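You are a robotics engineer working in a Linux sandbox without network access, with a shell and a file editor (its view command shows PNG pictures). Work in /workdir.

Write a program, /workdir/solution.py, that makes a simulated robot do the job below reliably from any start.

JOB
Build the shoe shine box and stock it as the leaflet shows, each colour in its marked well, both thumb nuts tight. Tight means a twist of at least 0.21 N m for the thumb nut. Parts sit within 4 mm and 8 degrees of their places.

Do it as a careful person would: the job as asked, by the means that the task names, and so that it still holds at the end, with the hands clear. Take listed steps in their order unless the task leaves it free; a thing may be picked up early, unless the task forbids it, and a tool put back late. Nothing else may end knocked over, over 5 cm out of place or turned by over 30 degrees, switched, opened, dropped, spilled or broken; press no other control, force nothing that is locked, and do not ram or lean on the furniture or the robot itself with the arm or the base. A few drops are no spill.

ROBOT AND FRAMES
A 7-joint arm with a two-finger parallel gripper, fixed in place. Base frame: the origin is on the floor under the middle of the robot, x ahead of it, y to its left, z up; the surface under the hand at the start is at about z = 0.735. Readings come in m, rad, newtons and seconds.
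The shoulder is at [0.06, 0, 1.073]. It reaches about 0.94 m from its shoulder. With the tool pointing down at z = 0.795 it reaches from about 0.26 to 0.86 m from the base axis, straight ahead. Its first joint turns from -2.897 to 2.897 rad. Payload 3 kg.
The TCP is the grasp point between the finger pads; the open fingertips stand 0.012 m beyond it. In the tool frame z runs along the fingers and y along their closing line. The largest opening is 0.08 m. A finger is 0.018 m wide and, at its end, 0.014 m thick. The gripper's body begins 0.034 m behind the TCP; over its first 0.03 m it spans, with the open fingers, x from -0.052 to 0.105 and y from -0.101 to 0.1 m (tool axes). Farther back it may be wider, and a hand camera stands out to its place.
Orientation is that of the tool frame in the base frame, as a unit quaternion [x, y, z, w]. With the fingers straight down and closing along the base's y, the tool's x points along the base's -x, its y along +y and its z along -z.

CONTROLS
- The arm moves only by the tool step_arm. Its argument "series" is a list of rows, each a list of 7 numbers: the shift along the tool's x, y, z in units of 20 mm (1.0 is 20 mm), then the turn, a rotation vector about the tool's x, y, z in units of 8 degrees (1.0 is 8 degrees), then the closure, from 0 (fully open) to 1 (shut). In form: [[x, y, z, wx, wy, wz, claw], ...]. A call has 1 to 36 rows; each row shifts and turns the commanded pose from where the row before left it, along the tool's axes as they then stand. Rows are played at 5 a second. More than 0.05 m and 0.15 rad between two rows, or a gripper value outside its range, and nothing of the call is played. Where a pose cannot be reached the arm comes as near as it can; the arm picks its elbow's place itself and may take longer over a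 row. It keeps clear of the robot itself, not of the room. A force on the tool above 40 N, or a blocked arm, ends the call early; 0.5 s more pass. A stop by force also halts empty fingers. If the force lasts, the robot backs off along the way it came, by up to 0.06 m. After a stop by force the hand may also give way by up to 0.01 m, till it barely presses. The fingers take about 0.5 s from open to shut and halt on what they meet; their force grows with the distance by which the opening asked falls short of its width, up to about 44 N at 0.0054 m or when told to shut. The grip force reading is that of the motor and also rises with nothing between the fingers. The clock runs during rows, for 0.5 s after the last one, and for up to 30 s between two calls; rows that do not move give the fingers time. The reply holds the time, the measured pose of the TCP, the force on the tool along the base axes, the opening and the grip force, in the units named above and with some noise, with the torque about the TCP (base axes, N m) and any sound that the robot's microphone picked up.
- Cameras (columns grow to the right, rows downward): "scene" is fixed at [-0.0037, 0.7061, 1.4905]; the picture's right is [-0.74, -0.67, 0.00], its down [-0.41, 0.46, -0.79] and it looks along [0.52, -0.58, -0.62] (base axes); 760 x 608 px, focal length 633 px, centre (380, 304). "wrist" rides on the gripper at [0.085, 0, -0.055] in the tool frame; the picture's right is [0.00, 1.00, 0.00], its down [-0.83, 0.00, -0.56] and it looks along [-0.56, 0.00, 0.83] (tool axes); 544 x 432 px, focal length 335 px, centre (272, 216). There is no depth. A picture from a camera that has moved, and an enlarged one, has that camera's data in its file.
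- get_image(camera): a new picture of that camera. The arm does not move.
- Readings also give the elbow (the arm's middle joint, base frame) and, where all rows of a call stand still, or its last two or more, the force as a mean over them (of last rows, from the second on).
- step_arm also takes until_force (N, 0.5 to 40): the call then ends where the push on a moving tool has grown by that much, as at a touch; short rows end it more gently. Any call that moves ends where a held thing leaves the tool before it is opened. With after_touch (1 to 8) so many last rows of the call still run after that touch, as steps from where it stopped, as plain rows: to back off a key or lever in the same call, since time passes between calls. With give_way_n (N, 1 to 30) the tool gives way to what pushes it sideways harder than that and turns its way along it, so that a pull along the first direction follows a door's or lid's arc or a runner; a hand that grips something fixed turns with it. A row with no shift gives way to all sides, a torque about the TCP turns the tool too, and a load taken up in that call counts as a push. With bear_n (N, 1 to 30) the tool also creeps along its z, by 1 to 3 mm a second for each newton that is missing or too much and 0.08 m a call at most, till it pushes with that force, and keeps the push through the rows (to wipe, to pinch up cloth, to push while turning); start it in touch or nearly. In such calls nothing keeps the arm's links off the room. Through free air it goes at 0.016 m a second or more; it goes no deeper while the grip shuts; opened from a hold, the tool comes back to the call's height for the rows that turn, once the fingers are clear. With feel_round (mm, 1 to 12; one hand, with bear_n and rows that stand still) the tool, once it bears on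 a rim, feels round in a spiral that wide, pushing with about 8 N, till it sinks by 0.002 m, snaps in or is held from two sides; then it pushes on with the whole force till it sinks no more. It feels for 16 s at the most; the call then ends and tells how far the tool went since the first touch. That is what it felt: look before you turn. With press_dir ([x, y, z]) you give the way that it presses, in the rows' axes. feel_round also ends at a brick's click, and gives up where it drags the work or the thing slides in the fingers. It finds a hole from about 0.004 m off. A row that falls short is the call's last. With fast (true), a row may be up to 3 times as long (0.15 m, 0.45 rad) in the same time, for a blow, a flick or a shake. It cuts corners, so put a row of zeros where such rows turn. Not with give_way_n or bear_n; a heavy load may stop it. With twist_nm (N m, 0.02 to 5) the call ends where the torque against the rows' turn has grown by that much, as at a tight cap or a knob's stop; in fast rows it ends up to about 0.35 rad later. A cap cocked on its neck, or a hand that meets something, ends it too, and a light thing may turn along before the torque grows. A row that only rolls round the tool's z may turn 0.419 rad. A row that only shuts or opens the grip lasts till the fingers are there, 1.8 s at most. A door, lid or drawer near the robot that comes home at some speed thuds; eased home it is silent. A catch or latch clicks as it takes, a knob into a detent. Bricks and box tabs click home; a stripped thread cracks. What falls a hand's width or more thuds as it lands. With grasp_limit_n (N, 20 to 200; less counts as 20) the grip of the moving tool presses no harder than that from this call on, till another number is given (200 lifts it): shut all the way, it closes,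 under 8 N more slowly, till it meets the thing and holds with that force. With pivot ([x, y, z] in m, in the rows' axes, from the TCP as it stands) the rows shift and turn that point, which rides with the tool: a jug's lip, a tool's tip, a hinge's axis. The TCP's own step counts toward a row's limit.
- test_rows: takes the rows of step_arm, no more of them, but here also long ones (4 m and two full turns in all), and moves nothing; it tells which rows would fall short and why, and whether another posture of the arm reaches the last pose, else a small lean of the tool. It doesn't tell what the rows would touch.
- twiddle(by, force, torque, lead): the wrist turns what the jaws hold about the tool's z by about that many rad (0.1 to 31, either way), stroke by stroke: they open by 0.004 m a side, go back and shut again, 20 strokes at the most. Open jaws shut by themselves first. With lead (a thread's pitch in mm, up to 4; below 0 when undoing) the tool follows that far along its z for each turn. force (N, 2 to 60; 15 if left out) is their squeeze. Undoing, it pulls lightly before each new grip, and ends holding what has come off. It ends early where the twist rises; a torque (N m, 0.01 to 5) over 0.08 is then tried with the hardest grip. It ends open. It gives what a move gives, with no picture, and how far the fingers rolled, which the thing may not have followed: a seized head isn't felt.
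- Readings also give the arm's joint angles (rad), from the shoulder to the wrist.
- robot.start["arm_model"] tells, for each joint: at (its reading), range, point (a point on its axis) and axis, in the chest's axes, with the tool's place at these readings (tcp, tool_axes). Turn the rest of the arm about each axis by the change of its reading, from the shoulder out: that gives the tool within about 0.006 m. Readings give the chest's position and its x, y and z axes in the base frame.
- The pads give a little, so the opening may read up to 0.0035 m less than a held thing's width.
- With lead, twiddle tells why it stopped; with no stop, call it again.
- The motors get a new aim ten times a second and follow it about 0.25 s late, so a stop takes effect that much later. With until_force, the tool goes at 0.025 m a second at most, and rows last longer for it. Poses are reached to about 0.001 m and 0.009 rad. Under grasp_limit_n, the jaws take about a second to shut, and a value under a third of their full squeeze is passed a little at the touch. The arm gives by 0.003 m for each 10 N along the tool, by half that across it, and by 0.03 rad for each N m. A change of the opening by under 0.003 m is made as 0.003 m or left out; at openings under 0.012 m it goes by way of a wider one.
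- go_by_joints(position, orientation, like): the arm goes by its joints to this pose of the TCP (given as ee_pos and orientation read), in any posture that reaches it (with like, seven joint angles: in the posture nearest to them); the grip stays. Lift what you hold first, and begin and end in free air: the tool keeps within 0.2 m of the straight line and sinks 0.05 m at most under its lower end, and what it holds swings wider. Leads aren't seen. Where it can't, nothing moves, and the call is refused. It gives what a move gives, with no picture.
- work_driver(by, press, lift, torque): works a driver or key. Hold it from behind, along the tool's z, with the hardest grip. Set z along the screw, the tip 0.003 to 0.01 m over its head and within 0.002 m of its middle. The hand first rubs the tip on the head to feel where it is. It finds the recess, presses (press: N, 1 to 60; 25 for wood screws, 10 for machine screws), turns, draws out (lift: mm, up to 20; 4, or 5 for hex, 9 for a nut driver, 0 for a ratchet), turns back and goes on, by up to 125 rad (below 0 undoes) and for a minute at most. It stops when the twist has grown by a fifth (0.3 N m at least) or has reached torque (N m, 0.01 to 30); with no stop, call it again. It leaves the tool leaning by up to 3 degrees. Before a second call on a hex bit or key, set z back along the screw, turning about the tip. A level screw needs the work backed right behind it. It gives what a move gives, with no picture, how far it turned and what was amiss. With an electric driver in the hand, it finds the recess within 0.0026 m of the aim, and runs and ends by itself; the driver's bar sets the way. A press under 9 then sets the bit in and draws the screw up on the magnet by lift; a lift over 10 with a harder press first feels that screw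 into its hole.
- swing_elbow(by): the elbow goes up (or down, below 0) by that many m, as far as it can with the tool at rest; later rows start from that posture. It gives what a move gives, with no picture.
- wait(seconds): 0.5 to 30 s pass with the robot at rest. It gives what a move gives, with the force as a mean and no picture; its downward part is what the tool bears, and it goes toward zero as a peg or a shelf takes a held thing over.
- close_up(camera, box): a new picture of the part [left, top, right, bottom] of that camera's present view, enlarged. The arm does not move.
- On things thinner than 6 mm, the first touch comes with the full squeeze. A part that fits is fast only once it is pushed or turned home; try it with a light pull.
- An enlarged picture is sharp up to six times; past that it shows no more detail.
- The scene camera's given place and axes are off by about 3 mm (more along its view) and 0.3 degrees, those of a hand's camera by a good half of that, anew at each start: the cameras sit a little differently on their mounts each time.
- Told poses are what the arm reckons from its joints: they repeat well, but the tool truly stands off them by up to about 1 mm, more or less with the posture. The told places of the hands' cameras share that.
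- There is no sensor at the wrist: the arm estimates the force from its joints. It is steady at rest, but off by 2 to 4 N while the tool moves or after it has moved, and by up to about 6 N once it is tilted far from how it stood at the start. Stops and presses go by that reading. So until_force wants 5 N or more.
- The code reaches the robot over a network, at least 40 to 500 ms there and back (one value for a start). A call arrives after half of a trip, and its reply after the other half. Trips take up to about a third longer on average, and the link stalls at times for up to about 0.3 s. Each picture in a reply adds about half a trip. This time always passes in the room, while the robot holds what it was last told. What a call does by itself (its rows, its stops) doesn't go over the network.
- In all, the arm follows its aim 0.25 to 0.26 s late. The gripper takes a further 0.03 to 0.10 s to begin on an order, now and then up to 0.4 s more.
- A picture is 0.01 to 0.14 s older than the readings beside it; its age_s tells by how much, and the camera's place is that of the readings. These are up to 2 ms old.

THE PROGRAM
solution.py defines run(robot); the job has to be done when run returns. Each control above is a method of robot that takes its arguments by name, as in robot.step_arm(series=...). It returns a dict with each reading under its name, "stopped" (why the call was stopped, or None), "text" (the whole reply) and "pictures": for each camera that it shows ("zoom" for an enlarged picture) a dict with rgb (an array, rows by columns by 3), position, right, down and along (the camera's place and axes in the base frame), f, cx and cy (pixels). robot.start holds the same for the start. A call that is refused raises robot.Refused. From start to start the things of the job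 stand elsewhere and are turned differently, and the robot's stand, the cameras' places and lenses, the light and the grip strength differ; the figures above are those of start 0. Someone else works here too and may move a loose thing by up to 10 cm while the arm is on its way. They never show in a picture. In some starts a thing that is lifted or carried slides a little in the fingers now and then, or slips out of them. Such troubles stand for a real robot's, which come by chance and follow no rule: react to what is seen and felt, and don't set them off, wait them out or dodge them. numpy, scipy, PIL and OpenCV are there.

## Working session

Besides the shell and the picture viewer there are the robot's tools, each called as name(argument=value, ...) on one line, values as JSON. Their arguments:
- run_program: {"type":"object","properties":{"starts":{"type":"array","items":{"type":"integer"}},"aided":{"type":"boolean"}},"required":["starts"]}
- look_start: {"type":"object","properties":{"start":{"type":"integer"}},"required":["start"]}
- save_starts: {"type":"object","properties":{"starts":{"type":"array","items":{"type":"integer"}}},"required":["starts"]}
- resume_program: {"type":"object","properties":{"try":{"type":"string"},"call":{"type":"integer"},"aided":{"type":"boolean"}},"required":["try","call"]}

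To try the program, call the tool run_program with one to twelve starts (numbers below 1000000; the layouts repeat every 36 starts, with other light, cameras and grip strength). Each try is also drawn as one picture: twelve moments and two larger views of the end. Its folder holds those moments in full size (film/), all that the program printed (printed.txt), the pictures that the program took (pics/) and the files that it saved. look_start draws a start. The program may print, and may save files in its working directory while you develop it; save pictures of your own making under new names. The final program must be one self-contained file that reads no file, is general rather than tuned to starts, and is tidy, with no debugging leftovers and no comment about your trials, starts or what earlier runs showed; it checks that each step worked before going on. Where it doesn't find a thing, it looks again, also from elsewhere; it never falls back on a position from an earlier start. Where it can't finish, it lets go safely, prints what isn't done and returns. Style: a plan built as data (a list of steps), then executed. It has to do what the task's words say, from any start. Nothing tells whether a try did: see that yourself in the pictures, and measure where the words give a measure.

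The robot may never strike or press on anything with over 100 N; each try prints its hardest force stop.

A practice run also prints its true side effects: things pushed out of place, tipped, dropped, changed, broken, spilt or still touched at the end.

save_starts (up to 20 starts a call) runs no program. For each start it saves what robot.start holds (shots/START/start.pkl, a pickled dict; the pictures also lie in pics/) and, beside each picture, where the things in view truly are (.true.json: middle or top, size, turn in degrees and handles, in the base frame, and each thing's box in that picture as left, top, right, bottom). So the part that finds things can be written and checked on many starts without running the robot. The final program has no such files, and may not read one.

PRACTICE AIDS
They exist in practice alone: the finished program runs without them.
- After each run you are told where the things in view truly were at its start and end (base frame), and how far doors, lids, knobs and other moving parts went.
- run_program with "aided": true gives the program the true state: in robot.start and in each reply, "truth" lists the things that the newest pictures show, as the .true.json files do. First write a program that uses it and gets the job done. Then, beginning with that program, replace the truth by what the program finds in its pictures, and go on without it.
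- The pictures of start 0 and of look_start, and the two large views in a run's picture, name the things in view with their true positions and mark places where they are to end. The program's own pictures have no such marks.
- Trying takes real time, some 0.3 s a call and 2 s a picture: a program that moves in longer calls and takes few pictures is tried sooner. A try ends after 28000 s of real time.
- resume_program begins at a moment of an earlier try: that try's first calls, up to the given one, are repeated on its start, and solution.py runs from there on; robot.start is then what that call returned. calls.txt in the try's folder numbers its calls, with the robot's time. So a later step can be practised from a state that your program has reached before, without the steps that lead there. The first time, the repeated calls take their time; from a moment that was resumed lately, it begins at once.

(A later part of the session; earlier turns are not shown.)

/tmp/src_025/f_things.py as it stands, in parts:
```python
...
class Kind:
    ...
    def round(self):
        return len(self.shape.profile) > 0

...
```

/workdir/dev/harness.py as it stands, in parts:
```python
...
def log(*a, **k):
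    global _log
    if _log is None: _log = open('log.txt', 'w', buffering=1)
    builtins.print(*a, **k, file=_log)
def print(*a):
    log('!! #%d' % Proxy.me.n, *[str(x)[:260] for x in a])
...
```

View /tmp/a.jpg

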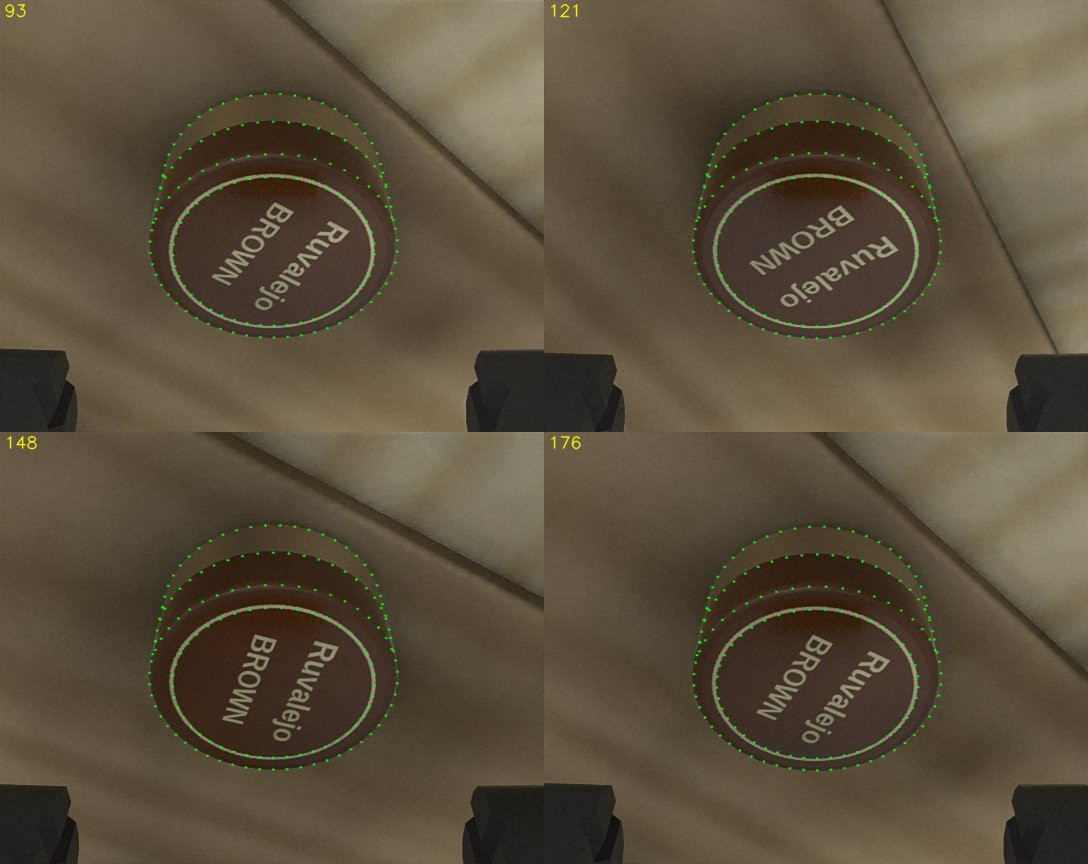

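```bash
cd /workdir && sed -n 2,3p runs/025_start4/log.txt | cut -c1-900; grep -n "STEP 4" -A32 runs/025_start4/log.txt | cut -c1-160; sed -n 2,3p runs/025_start12/log.txt | cut -c1-900; cat dev/tfind.py
```

```text
explored: cpu 36 fixtures 4 mount [2.3 -0.9 -1.1 | -0.10 -0.05 0.03] ['cream', 'brown', 'black', 'white', 'blue', 'brown', 'cream', 'black'] 
    black tin [258 -55  19] t3; brown tin [ 293 -206   20] t12; cream tin [ 370 -178   19] t2; blue bottle [312  88  53] t0; white bottle [ 57 158  22] t74; black dauber [318 -83  51] t0; brown dauber [192 111  44] t1; cream dauber [375  63  51] t1; red side panel [-261  -58   34] t0; red side panel [-217  -54   34] t0; yellow divider [-301  -62   34] t0; green end panel [-410 -153   70] t0; green end panel [-427    4   70] t0; wooden foot rest [-361  -69   26] t0; yellow thumb nut [450  42  16] t2; yellow thumb nut [459 125   8] t2
58:STEP 4 white a bottle into its well call 146 cpu 51
59-   #152 refit white bottle q0.21 n278 [0.5 -0.2 -0.8 | 1.08 -2.07 0.01] tilt 75
60-   #152 search white bottle near [0.66 0.59 0.76]
61-   #161 found white bottle at [0.69 0.57 0.78] tilt 2
62-   #167 refit white bottle q0.21 n294 [-1.5 2.2 -2.9 | 1.98 0.35 0.00] tilt 4
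63-!! #167 a bottle into its well: the white bottle can't be made out
64-   #169 search white bottle near [0.69 0.57 0.78]
65-   #178 found white bottle at [0.6  0.65 0.75] tilt 90
66-   #184 refit white bottle q0.28 n295 [-1.0 0.9 0.2 | 1.51 1.01 -0.00] tilt 92
67-   #184 search white bottle near [0.6  0.65 0.75]
68-   #193 found white bottle at [0.6  0.65 0.76] tilt 91
69-   #199 refit white bottle q0.28 n293 [-2.7 8.2 1.1 | 6.55 2.67 0.00] tilt 97
70-!! #199 a bottle into its well: the white bottle can't be made out
71-   #201 search white bottle near [0.6  0.65 0.76]
72-   #210 found white bottle at [0.58 0.66 0.76] tilt 74
73-   #216 refit white bottle q0.27 n287 [0.4 1.2 -0.4 | -1.33 -0.47 -0.00] tilt 73
74-   #216 search white bottle near [0.58 0.66 0.76]
75-   #225 found white bottle at [0.59 0.65 0.76] tilt 82
76-   #231 refit white bottle q0.27 n291 [-0.7 3.8 0.3 | 0.91 1.43 0.00] tilt 83
77-!! #231 a bottle into its well: the white bottle can't be made out
78-   #233 search white bottle near [0.59 0.65 0.76]
79-   #242 found white bottle at [0.6  0.65 0.76] tilt 102
80-   #248 refit white bottle q0.27 n278 [-1.7 3.0 -0.7 | 0.59 0.75 0.00] tilt 102
81-   #248 search white bottle near [0.6  0.65 0.76]
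82-   #257 found white bottle at [0.6  0.64 0.76] tilt 73
83-   #263 refit white bottle q0.29 n269 [2.5 -4.4 -0.6 | -4.53 -1.31 0.00] tilt 68
84-!! #263 a bottle into its well: the white bottle can't be made out
85-   #265 search white bottle near [0.6  0.64 0.76]
86-   #274 found white bottle at [0.59 0.65 0.75] tilt 91
87-   #280 refit white bottle q0.28 n292 [0.1 -0.6 0.3 | -2.14 -0.78 0.00] tilt 89
88-   #280 search white bottle near [0.59 0.65 0.75]
89-   #289 found white bottle at [0.59 0.65 0.76] tilt 84
90-   #295 refit white bottle q0.28 n290 [-0.2 0.6 0.4 | -3.09 0.12 0.01] tilt 81
explored: cpu 37 fixtures 4 mount [-0.2 -0.3 0.8 | 0.03 -0.20 0.07] ['cream', 'brown', 'black', 'white', 'blue', 'brown', 'cream', 'black'] 
    black tin [440 -86  19] t2; brown tin [ 233 -147   19] t1; cream tin [437 132  19] t1; blue bottle [162  30  29] t70; white bottle [220 107  54] t0; black dauber [ 366 -194   43] t1; brown dauber [379 -40  51] t1; cream dauber [446  59  51] t1; red side panel [-275   -4   33] t1; red side panel [-230   -5   33] t0; yellow divider [-315   -4   34] t0; green end panel [-435  -81   70] t0; green end panel [-567  201   24] t118; wooden foot rest [-375   -3   27] t0; yellow thumb nut [315  86  16] t3; yellow thumb nut [371  76  16] t2
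import sys; sys.path.insert(0,'/workdir/dev')
from lib import *
LB=pickle.load(open('/workdir/dev/labels.pkl','rb'))
NM={'tin':'polish tin'}
def main():
  for k in [int(a) for a in sys.argv[1:]] or logs():
    V,truth=load(k); B,m,res=LB[k]
    for v in V: v.pose=v.pose@m
    t0=time.time(); print('==',k,end=' ')
    S=Survey([v for v in V if v.tag=='sweep' or v.tag=='stock'])
    Ts,sc=S.by_paint(Look(LEAFLET_FOOT,turn(np.outer(heading(B[:3,0])+np.linspace(-.6,.6,9),Z)),(0,0,1),0),'white',S._plane(.05)[10::15,10::15].reshape(-1,3),5)
    fs=[fit(LEAFLET,T,S.views,[8,8,0,0,0,3],reaches=(8,5,3)) for T in Ts]; fs.sort(key=lambda f:-f.quality); D=inverse(B)@fs[0].pose
    print('leaflet',D[:2,3],round(heading(D[:3,0])/DEG),sc.round(2),[round(float(f.quality),2) for f in fs],round(time.time()-t0,1))
    for tag,W in (('stock',[Thing(K,c) for K in(TINS,DAUBERS) for c in('black','brown','cream')]+[Thing(BOTTLES,'blue'),Thing(BOTTLES,'white'),Thing(NUTS,'yellow'),Thing(NUTS,'yellow')]),('rack',[Thing(SIDES,'red'),Thing(SIDES,'red'),Thing(DIVIDERS,'yellow'),Thing(ENDS,'green'),Thing(ENDS,'green')])):
        S=Survey([v for v in V if v.tag==tag]); F=identify(S,W,[(BASE,B),(LEAFLET,fs[0].pose)])
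        for t in W:
            name='thumb nut' if t.kind is NUTS else f"{t.paint} {NM.get(t.kind.name,t.kind.name)}"
            if t.pose is None: print(name,'MISSING',[round(float(f.merit),2) for f in F if (f.kind,f.paint)==(t.kind,t.paint)],end=' | '); continue
            c=place(t.pose,t.kind.shape.middle)
            d=min((np.linalg.norm(u['centre']-c)*1000,abs(u['tilt']-angle_between(Z,t.pose[:3,2])/DEG)) for u in truth if u['name']==name)
            nx=max([f.merit for f in F if (f.kind,f.paint)==(t.kind,t.paint) and all(u.pose is None or np.linalg.norm(place(f.pose,f.kind.shape.middle)-place(u.pose,u.kind.shape.middle))>.04 for u in W)],default=0)
            print(f"{t.paint[:3]}{t.kind.name[:3]} {t.merit*100:.0f}/{nx*100:.0f}({d[0]:.0f},{d[1]:.0f})",end=' ')
            if t.kind is SIDES: print('c%+.0f'%(inverse(B)@t.pose)[0,1],end=' ')
    print(round(time.time()-t0,1))
main()
```

```bash
cd /workdir && cat dev/e4.py; tail -60 runs/024_start0/log.txt | cut -c1-200; grep -n "STEP 16" -A40 runs/025_start17/log.txt | cut -c1-260
```

```text
import pickle
OPEN=0.08
def run(robot):
    arm=Arm(robot); log=[]
    def look(target,yaw,elev,dist):
        R=tool_axes(yaw,elev-34.2*DEG)
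        return pose(np.array(target)-dist*(R@[-0.562,0,0.827])-R@[0.085,0,-0.055],R)
    def pic(tag,box=None):
        r=robot.get_image(camera='wrist') if box is None else robot.close_up(camera='wrist',box=box)
        p=dict(list(r['pictures'].values())[0]); p.update(T=arm.tool,tag=tag,gap=arm.gap,q=arm.q,truth=r.get('truth')); log.append(p)
    def go(T,tag):
        q,room=arm.chain.postures(T[None])
        if room[0]<0.03: return False
        try: arm.jump(q[0])
        except Trouble as e: print(tag,e); return False
        arm.pause()
        if np.abs(arm.q-q[0]).max()>0.3: print('posture differs',tag,np.round(arm.q-q[0],2))
        return True
    b=[t for t in robot.start['truth'] if t['name']=='shine box base'][0]
    B=flat(*b['centre'][:2],b['yaw']*DEG); sh=arm.chain.shoulder; by=b['yaw']*DEG
    a0=heading(arm.tool[:3,3]-sh)
    arm.move(shifted(arm.tool,(1.15-arm.tool[2,3])*Z))
    for da in (0,-40,40):
        a=a0+da*DEG
        if go(look([*(sh+0.58*level(a))[:2],TABLE],a,20*DEG,0.58),'sweep'): pic('sweep')
    for u in (-0.37,):
        c=place(B,[u,0,0.03]); a=heading(c-sh)
        for dy,el in ((0,30),(40,12),(-55,15)):
            if go(look(c,a+dy*DEG,el*DEG,0.42),'rack'):
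                pic('rack'); pic('rackz',[120,70,424,312])
    c=place(B,[0,0,0.03])
    for dy,el in ((180,30),(90,5),(90,45),(0,30)):
        if go(look(c,by+dy*DEG,el*DEG,0.30),'base'):
            pic('base'); pic('basez',[136,108,408,324])
    for u,v,dy,el in ((0.3,0,-45,30),(0.33,0.12,0,25),(0.33,-0.1,0,5),(0.35,0.0,45,25),(0.2,0.1,20,10)):
        c=place(B,[u,v,0.02]); a=heading(c-sh)
        if any(go(look(c,a+dy*DEG,(el+k)*DEG,0.42),'stock') for k in (0,10,20)):
            pic('stock')
            for x in (0,272):
                for y in (0,216): pic('stockz',[x,y,x+272,y+216])
    pickle.dump(log,open('log.pkl','wb'))
open +0.1 ang 5.2 aim 5.6 Mz -0.10 [-0.11 -0.11 -0.09 -0.11 -0.09 -0.1  -0.1  -0.1 ] gap 42.6 ["joints allow a turn about the tool's z of: [1.92, -4.538]"]
open -0.1 ang -0.1 aim -0.1 Mz -0.11 [-0.11 -0.12 -0.11 -0.11 -0.11 -0.11 -0.12 -0.12] gap 42.6 ["joints allow a turn about the tool's z of: [2.094, -3.84]"]
open -0.1 ang -6.1 aim -5.8 Mz -0.10 [-0.1  -0.09 -0.09 -0.1  -0.1  -0.08 -0.11 -0.11] gap 42.6 ["joints allow a turn about the tool's z of: [2.094, -3.665]"]
open +0.1 ang -0.2 aim -0.1 Mz -0.18 [-0.17 -0.19 -0.19 -0.17 -0.19 -0.19 -0.18 -0.19] gap 42.6 ["joints allow a turn about the tool's z of: [2.094, -3.84]"]
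grip ang -0.5 aim -0.1 Mz -0.05 [-0.21  0.01 -0.23  0.15  0.03 -0.27 -0.08  0.2 ] gap 27.1 ["joints allow a turn about the tool's z of: [2.094, -3.84]"]
do ang 1.7 aim 2.2 Mz 0.12 [ 0.46  0.24  0.21 -0.17 -0.06  0.05] gap 27.1 ["joints allow a turn about the tool's z of: [1.92, -3.84]"]
do ang 3.9 aim 4.5 Mz 0.14 [ 0.37  0.24  0.04 -0.18  0.12  0.27] gap 27.1 ["joints allow a turn about the tool's z of: [1.92, -3.84]"]
do ang 6.2 aim 6.8 Mz 0.13 [ 0.35  0.21 -0.12 -0.18  0.17  0.38] gap 27.1 ["joints allow a turn about the tool's z of: [1.92, -4.538]"]
do ang 8.4 aim 9.1 Mz 0.15 [ 0.42  0.14  0.32 -0.09  0.31 -0.17] gap 27.1 ["joints allow a turn about the tool's z of: [1.92, -4.014]"]
do ang 10.5 aim 10.0 Mz 0.18 [ 0.49  0.06  0.15  0.31 -0.05  0.11] gap 27.1 ["joints allow a turn about the tool's z of: [1.745, -4.014]"]
do ang 12.9 aim 12.3 Mz 0.25 [0.65 0.22 0.1  0.04 0.35 0.14] gap 27.1 ["joints allow a turn about the tool's z of: [1.745, -4.014]"]
do ang 15.0 aim 14.6 Mz 0.36 [0.6  0.45 0.26 0.45 0.32 0.1 ] gap 27.4 ["joints allow a turn about the tool's z of: [1.745, -4.712]"]
do ang 17.3 aim 16.8 Mz 0.42 [0.5  0.38 0.43 0.42 0.31 0.46] gap 27.4 ["joints allow a turn about the tool's z of: [1.745, -4.712]"]
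do ang 19.8 aim 19.1 Mz 0.28 [0.64 0.32 0.11 0.1  0.21 0.29] gap 27.6 ["joints allow a turn about the tool's z of: [1.571, -4.189]"]
fast ang 36.7 aim 36.3 Mz 0.38 [0.38] gap 29.2 ["joints allow a turn about the tool's z of: [1.396, -5.061]"]
fast ang 54.8 aim 54.8 Mz -0.11 [-0.11] gap 28.1 ["joints allow a turn about the tool's z of: [1.047, -4.712]"]
fast ang 70.6 aim 70.6 Mz 0.55 [0.55] gap 28.3 ["joints allow a turn about the tool's z of: [0.698, -5.061]"]
fast ang 88.7 aim 87.8 Mz -0.07 [-0.07] gap 29.2 ["joints allow a turn about the tool's z of: [0.524, -5.411]"]
fast ang 106.1 aim 106.1 Mz -0.02 [-0.02] gap 27.1 ["joints allow a turn about the tool's z of: [0.175, -6.283]"]
fast ang 123.0 aim 123.3 Mz 0.00 [0.] gap 29.0 ["joints allow a turn about the tool's z of: [0.0, -5.76]"]
opened ang 123.5 aim 123.3 Mz -0.14 [-0.14 -0.14 -0.14 -0.14 -0.14 -0.13 -0.14 -0.14] gap 41.9 ["joints allow a turn about the tool's z of: [0.0, -5.76]"]
   #415 twiddle: it turns too hard, or the strokes slip, at about 1.14 N m [1.7, -0.7, 1.4] [0.11, 0.05, -0.25]
twiddle ang 3.2 aim 123.3 Mz -0.25 [-0.25] gap 44.9 ['fingers rolled: 3.91', 'strokes: 4', 'stopped: it turns too hard, or the strokes slip, at about 1.14 N m']
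   #416 base q0.89 n238 [-2.1 -1.7 0.3 | -0.00 0.02 -0.10]
298:STEP 16  a thumb nut tight call 588 cpu 78
299-   #593 base q0.64 n105 [-0.2 -0.1 0.3 | -0.03 0.00 0.01]
300-   #595 twiddle: fingers rolled: 12.497 [1.0, -1.1, 0.5] [0.16, 0.05, 0.14]
301-   #597 base q0.64 n116 [0.1 0.0 -0.0 | 0.00 0.01 -0.01]
302-   #599 twiddle: fingers rolled: 12.497 [0.1, -0.4, 0.7] [0.08, 0.07, 0.11]
303-   T #599 thumb nut moved [0.391, 0.345, 0.901] -> [0.391, 0.345, 0.896] tilt 0 -> 0 yaw -116.0 -> -114.0 (tcp [0.39 0.34 0.91])
304-   #601 base q0.64 n100 [-0.1 -0.4 0.1 | -0.00 0.01 0.06]
305-   #603 twiddle: fingers rolled: 12.497 [2.9, 0.4, 1.3] [-0.06, 0.25, 0.18]
306-   #605 base q0.63 n106 [-0.0 -0.4 -0.2 | -0.00 0.01 0.06]
307-   #607 twiddle: fingers rolled: 8.203 / stopped: the twist at the wrist rose to the torque asked for [1.3, -0.5, -1.4] [0.15, 0.06, 0.07]
308-   #609 base q0.66 n105 [-1.4 -0.5 0.2 | -0.02 0.01 -0.05]
309-   #611 twiddle: fingers rolled: 12.497 [0.2, -1.3, -0.3] [0.2, 0.0, 0.05]
310-   T #611 brown polish tin moved [0.522, 0.246, 0.774] -> [0.518, 0.247, 0.773] tilt 0 -> 0 yaw 113.0 -> 113.0 (tcp [0.39 0.35 0.91])
311-   T #611 white bottle moved [0.44, 0.341, 0.795] -> [0.436, 0.343, 0.795] tilt 0 -> 0 yaw -10.0 -> -8.0 (tcp [0.39 0.35 0.91])
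312-   T #611 foot rest moved [0.469, 0.253, 0.884] -> [0.465, 0.254, 0.883] tilt 0 -> 0 yaw -50.0 -> -50.0 (tcp [0.39 0.35 0.91])
313-   T #611 cream polish tin moved [0.527, 0.185, 0.774] -> [0.523, 0.187, 0.773] tilt 1 -> 0 yaw 155.0 -> 155.0 (tcp [0.39 0.35 0.91])
314-   T #611 blue bottle moved [0.387, 0.297, 0.795] -> [0.384, 0.3, 0.795] tilt 0 -> 0 yaw 127.0 -> 127.0 (tcp [0.39 0.35 0.91])
315-   T #611 black polish tin moved [0.467, 0.2, 0.774] -> [0.463, 0.202, 0.773] tilt 0 -> 0 yaw -48.0 -> -48.0 (tcp [0.39 0.35 0.91])
316-   T #611 black dauber moved [0.413, 0.254, 0.793] -> [0.409, 0.257, 0.793] tilt 1 -> 0 yaw 109.0 -> 109.0 (tcp [0.39 0.35 0.91])
317-   T #611 thumb nut moved [0.391, 0.345, 0.896] -> [0.388, 0.348, 0.894] tilt 0 -> 0 yaw -114.0 -> -143.0 (tcp [0.39 0.35 0.91])
318-   T #611 brown dauber moved [0.445, 0.282, 0.793] -> [0.441, 0.284, 0.793] tilt 1 -> 0 yaw 8.0 -> 7.0 (tcp [0.39 0.35 0.91])
319-   T #611 yellow divider moved [0.47, 0.252, 0.775] -> [0.466, 0.255, 0.775] tilt 0 -> 0 yaw 40.0 -> 40.0 (tcp [0.39 0.35 0.91])
320-   T #611 red side panel moved [0.525, 0.298, 0.778] -> [0.521, 0.301, 0.775] tilt 1 -> 0 yaw 130.0 -> 130.0 (tcp [0.39 0.35 0.91])
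321-   T #611 shine box base moved [0.47, 0.252, 0.818] -> [0.466, 0.254, 0.818] tilt 0 -> 0 yaw -50.0 -> -50.0 (tcp [0.39 0.35 0.91])
322-   T #611 green end panel moved [0.563, 0.141, 0.812] -> [0.558, 0.142, 0.811] tilt 0 -> 0 yaw 40.0 -> 40.0 (tcp [0.39 0.35 0.91])
323-   T #611 green end panel moved [0.377, 0.363, 0.812] -> [0.373, 0.365, 0.811] tilt 0 -> 0 yaw 40.0 -> 40.0 (tcp [0.39 0.35 0.91])
324-   #613 base q0.63 n106 [-2.7 -0.5 -0.0 | -0.01 0.01 -0.46]
325-   #615 twiddle: fingers rolled: 6.754 / stopped: the twist at the wrist rose to the torque asked for [-0.9, 0.9, -0.4] [0.1, -0.16, 0.14]
326-   T #615 red side panel moved [0.414, 0.206, 0.776] -> [0.41, 0.208, 0.775] tilt 0 -> 0 yaw -50.0 -> -50.0 (tcp [0.39 0.35 0.91])
327-   #617 base q0.64 n102 [-0.5 -0.6 0.1 | 0.01 0.00 -0.13]
328-   #619 twiddle: fingers rolled: 12.497 [1.8, 0.4, -2.1] [0.03, 0.05, 0.14]
329-   #621 base q0.63 n99 [-1.3 -0.3 0.2 | 0.03 0.01 -0.19]
330-   #623 twiddle: fingers rolled: 12.497 [0.0, 0.5, -0.4] [0.21, -0.22, 0.14]
331-   T #623 brown polish tin moved [0.518, 0.247, 0.773] -> [0.514, 0.248, 0.773] tilt 0 -> 0 yaw 113.0 -> 112.0 (tcp [0.39 0.35 0.91])
332-   T #623 cream polish tin moved [0.523, 0.187, 0.773] -> [0.518, 0.188, 0.773] tilt 0 -> 0 yaw 155.0 -> 155.0 (tcp [0.39 0.35 0.91])
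333-   T #623 blue bottle moved [0.384, 0.3, 0.795] -> [0.381, 0.303, 0.795] tilt 0 -> 0 yaw 127.0 -> 128.0 (tcp [0.39 0.35 0.91])
334-   T #623 black polish tin moved [0.463, 0.202, 0.773] -> [0.459, 0.204, 0.773] tilt 0 -> 0 yaw -48.0 -> -49.0 (tcp [0.39 0.35 0.91])
335-   T #623 black dauber moved [0.409, 0.257, 0.793] -> [0.406, 0.26, 0.793] tilt 0 -> 0 yaw 109.0 -> 107.0 (tcp [0.39 0.35 0.91])
336-   T #623 shine box base moved [0.466, 0.254, 0.818] -> [0.462, 0.256, 0.818] tilt 0 -> 0 yaw -50.0 -> -51.0 (tcp [0.39 0.35 0.91])
337-   T #623 green end panel moved [0.558, 0.142, 0.811] -> [0.553, 0.142, 0.811] tilt 0 -> 0 yaw 40.0 -> 39.0 (tcp [0.39 0.35 0.91])
338-   T #623 green end panel moved [0.373, 0.365, 0.811] -> [0.372, 0.369, 0.811] tilt 0 -> 0 yaw 40.0 -> 39.0 (tcp [0.39 0.35 0.91])
```

```bash
cd /workdir && cat > dev/qstat.py <<'E'
import glob,re,sys,collections,numpy as np
S=collections.defaultdict(list)
for f in sorted(sum([glob.glob(f'runs/{r}_*/log.txt') for r in sys.argv[1:]],[])):
    phase='inspect'; last=None
    for l in open(f):
        if l.startswith('STEP') or l.startswith('!!'): phase='inspect'
        if ' take ' in l: phase='take'
        if ' release ' in l: phase='sits'
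        m=re.match(r'\s+#(\d+) refit \w+ (.*) q(\S+) n(\d+)',l)
        if m:
            last=m[2]
            if m[1]!=globals().get('pn'): S[phase,m[2]].append(float(m[3]))
            pn=m[1]
        m=re.match(r'\s+#(\d+) load q(\S+) n(\d+)',l)
        if m: S['load',last].append(float(m[2]))
for k in sorted(S): print(k,len(S[k]),np.sort(S[k])[:6],np.percentile(S[k],[25,50,75]).round(2))
E
python dev/qstat.py 025
```

```text
('inspect', 'bottle') 151 [0.21 0.21 0.26 0.26 0.27 0.27] [0.62 0.65 0.67]
('inspect', 'dauber') 55 [0.42 0.48 0.49 0.49 0.51 0.51] [0.54 0.58 0.62]
('inspect', 'divider') 11 [0.67 0.75 0.76 0.77 0.78 0.79] [0.76 0.79 0.8 ]
('inspect', 'end panel') 7 [0.16 0.67 0.72 0.73 0.75 0.76] [0.7  0.73 0.76]
('inspect', 'foot rest') 5 [0.69 0.69 0.69 0.76 0.78] [0.69 0.69 0.76]
('inspect', 'side panel') 50 [0.21 0.56 0.68 0.72 0.72 0.72] [0.73 0.76 0.78]
('inspect', 'thumb nut') 31 [0.01 0.7  0.72 0.72 0.72 0.73] [0.73 0.76 0.77]
('inspect', 'tin') 41 [0.05 0.67 0.68 0.69 0.71 0.71] [0.72 0.77 0.82]
('load', 'bottle') 64 [0.45 0.5  0.52 0.52 0.52 0.52] [0.55 0.58 0.61]
('load', 'dauber') 133 [0.39 0.43 0.44 0.45 0.45 0.46] [0.55 0.59 0.64]
('load', 'divider') 23 [0.72 0.72 0.72 0.72 0.73 0.73] [0.73 0.74 0.81]
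('load', 'end panel') 18 [0.71 0.73 0.74 0.74 0.75 0.76] [0.75 0.78 0.8 ]
('load', 'foot rest') 8 [0.65 0.65 0.65 0.67 0.7  0.71] [0.65 0.68 0.71]
('load', 'side panel') 62 [0.58 0.65 0.69 0.7  0.7  0.73] [0.75 0.79 0.81]
('load', 'thumb nut') 54 [0.73 0.74 0.74 0.75 0.75 0.75] [0.78 0.81 0.83]
('load', 'tin') 108 [0.36 0.48 0.58 0.61 0.64 0.66] [0.75 0.79 0.81]
('sits', 'bottle') 89 [0.59 0.6  0.6  0.6  0.6  0.6 ] [0.64 0.66 0.67]
('sits', 'dauber') 34 [0.48 0.5  0.52 0.54 0.54 0.55] [0.58 0.63 0.66]
('sits', 'divider') 6 [0.83 0.85 0.85 0.88 0.9  0.91] [0.85 0.86 0.9 ]
('sits', 'end panel') 6 [0.68 0.73 0.77 0.77 0.78 0.79] [0.74 0.77 0.78]
('sits', 'foot rest') 2 [0.69 0.74] [0.7  0.72 0.73]
('sits', 'side panel') 9 [0.82 0.83 0.83 0.85 0.86 0.87] [0.83 0.86 0.88]
('sits', 'thumb nut') 4 [0.73 0.78 0.78 0.82] [0.77 0.78 0.79]
('sits', 'tin') 40 [0.55 0.63 0.63 0.65 0.66 0.67] [0.7  0.76 0.85]
('take', 'bottle') 53 [0.57 0.58 0.59 0.59 0.59 0.59] [0.61 0.64 0.66]
('take', 'dauber') 110 [0.45 0.47 0.47 0.48 0.49 0.49] [0.54 0.58 0.61]
('take', 'divider') 22 [0.73 0.75 0.77 0.78 0.79 0.79] [0.79 0.84 0.87]
('take', 'end panel') 12 [0.65 0.69 0.7  0.71 0.72 0.72] [0.71 0.72 0.73]
('take', 'foot rest') 4 [0.64 0.72 0.75 0.76] [0.7  0.74 0.75]
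('take', 'side panel') 58 [0.62 0.69 0.7  0.72 0.73 0.74] [0.77 0.8  0.83]
('take', 'thumb nut') 54 [0.04 0.58 0.62 0.62 0.62 0.63] [0.7  0.74 0.77]
('take', 'tin') 80 [0.05 0.66 0.67 0.68 0.7  0.71] [0.74 0.78 0.81]
```

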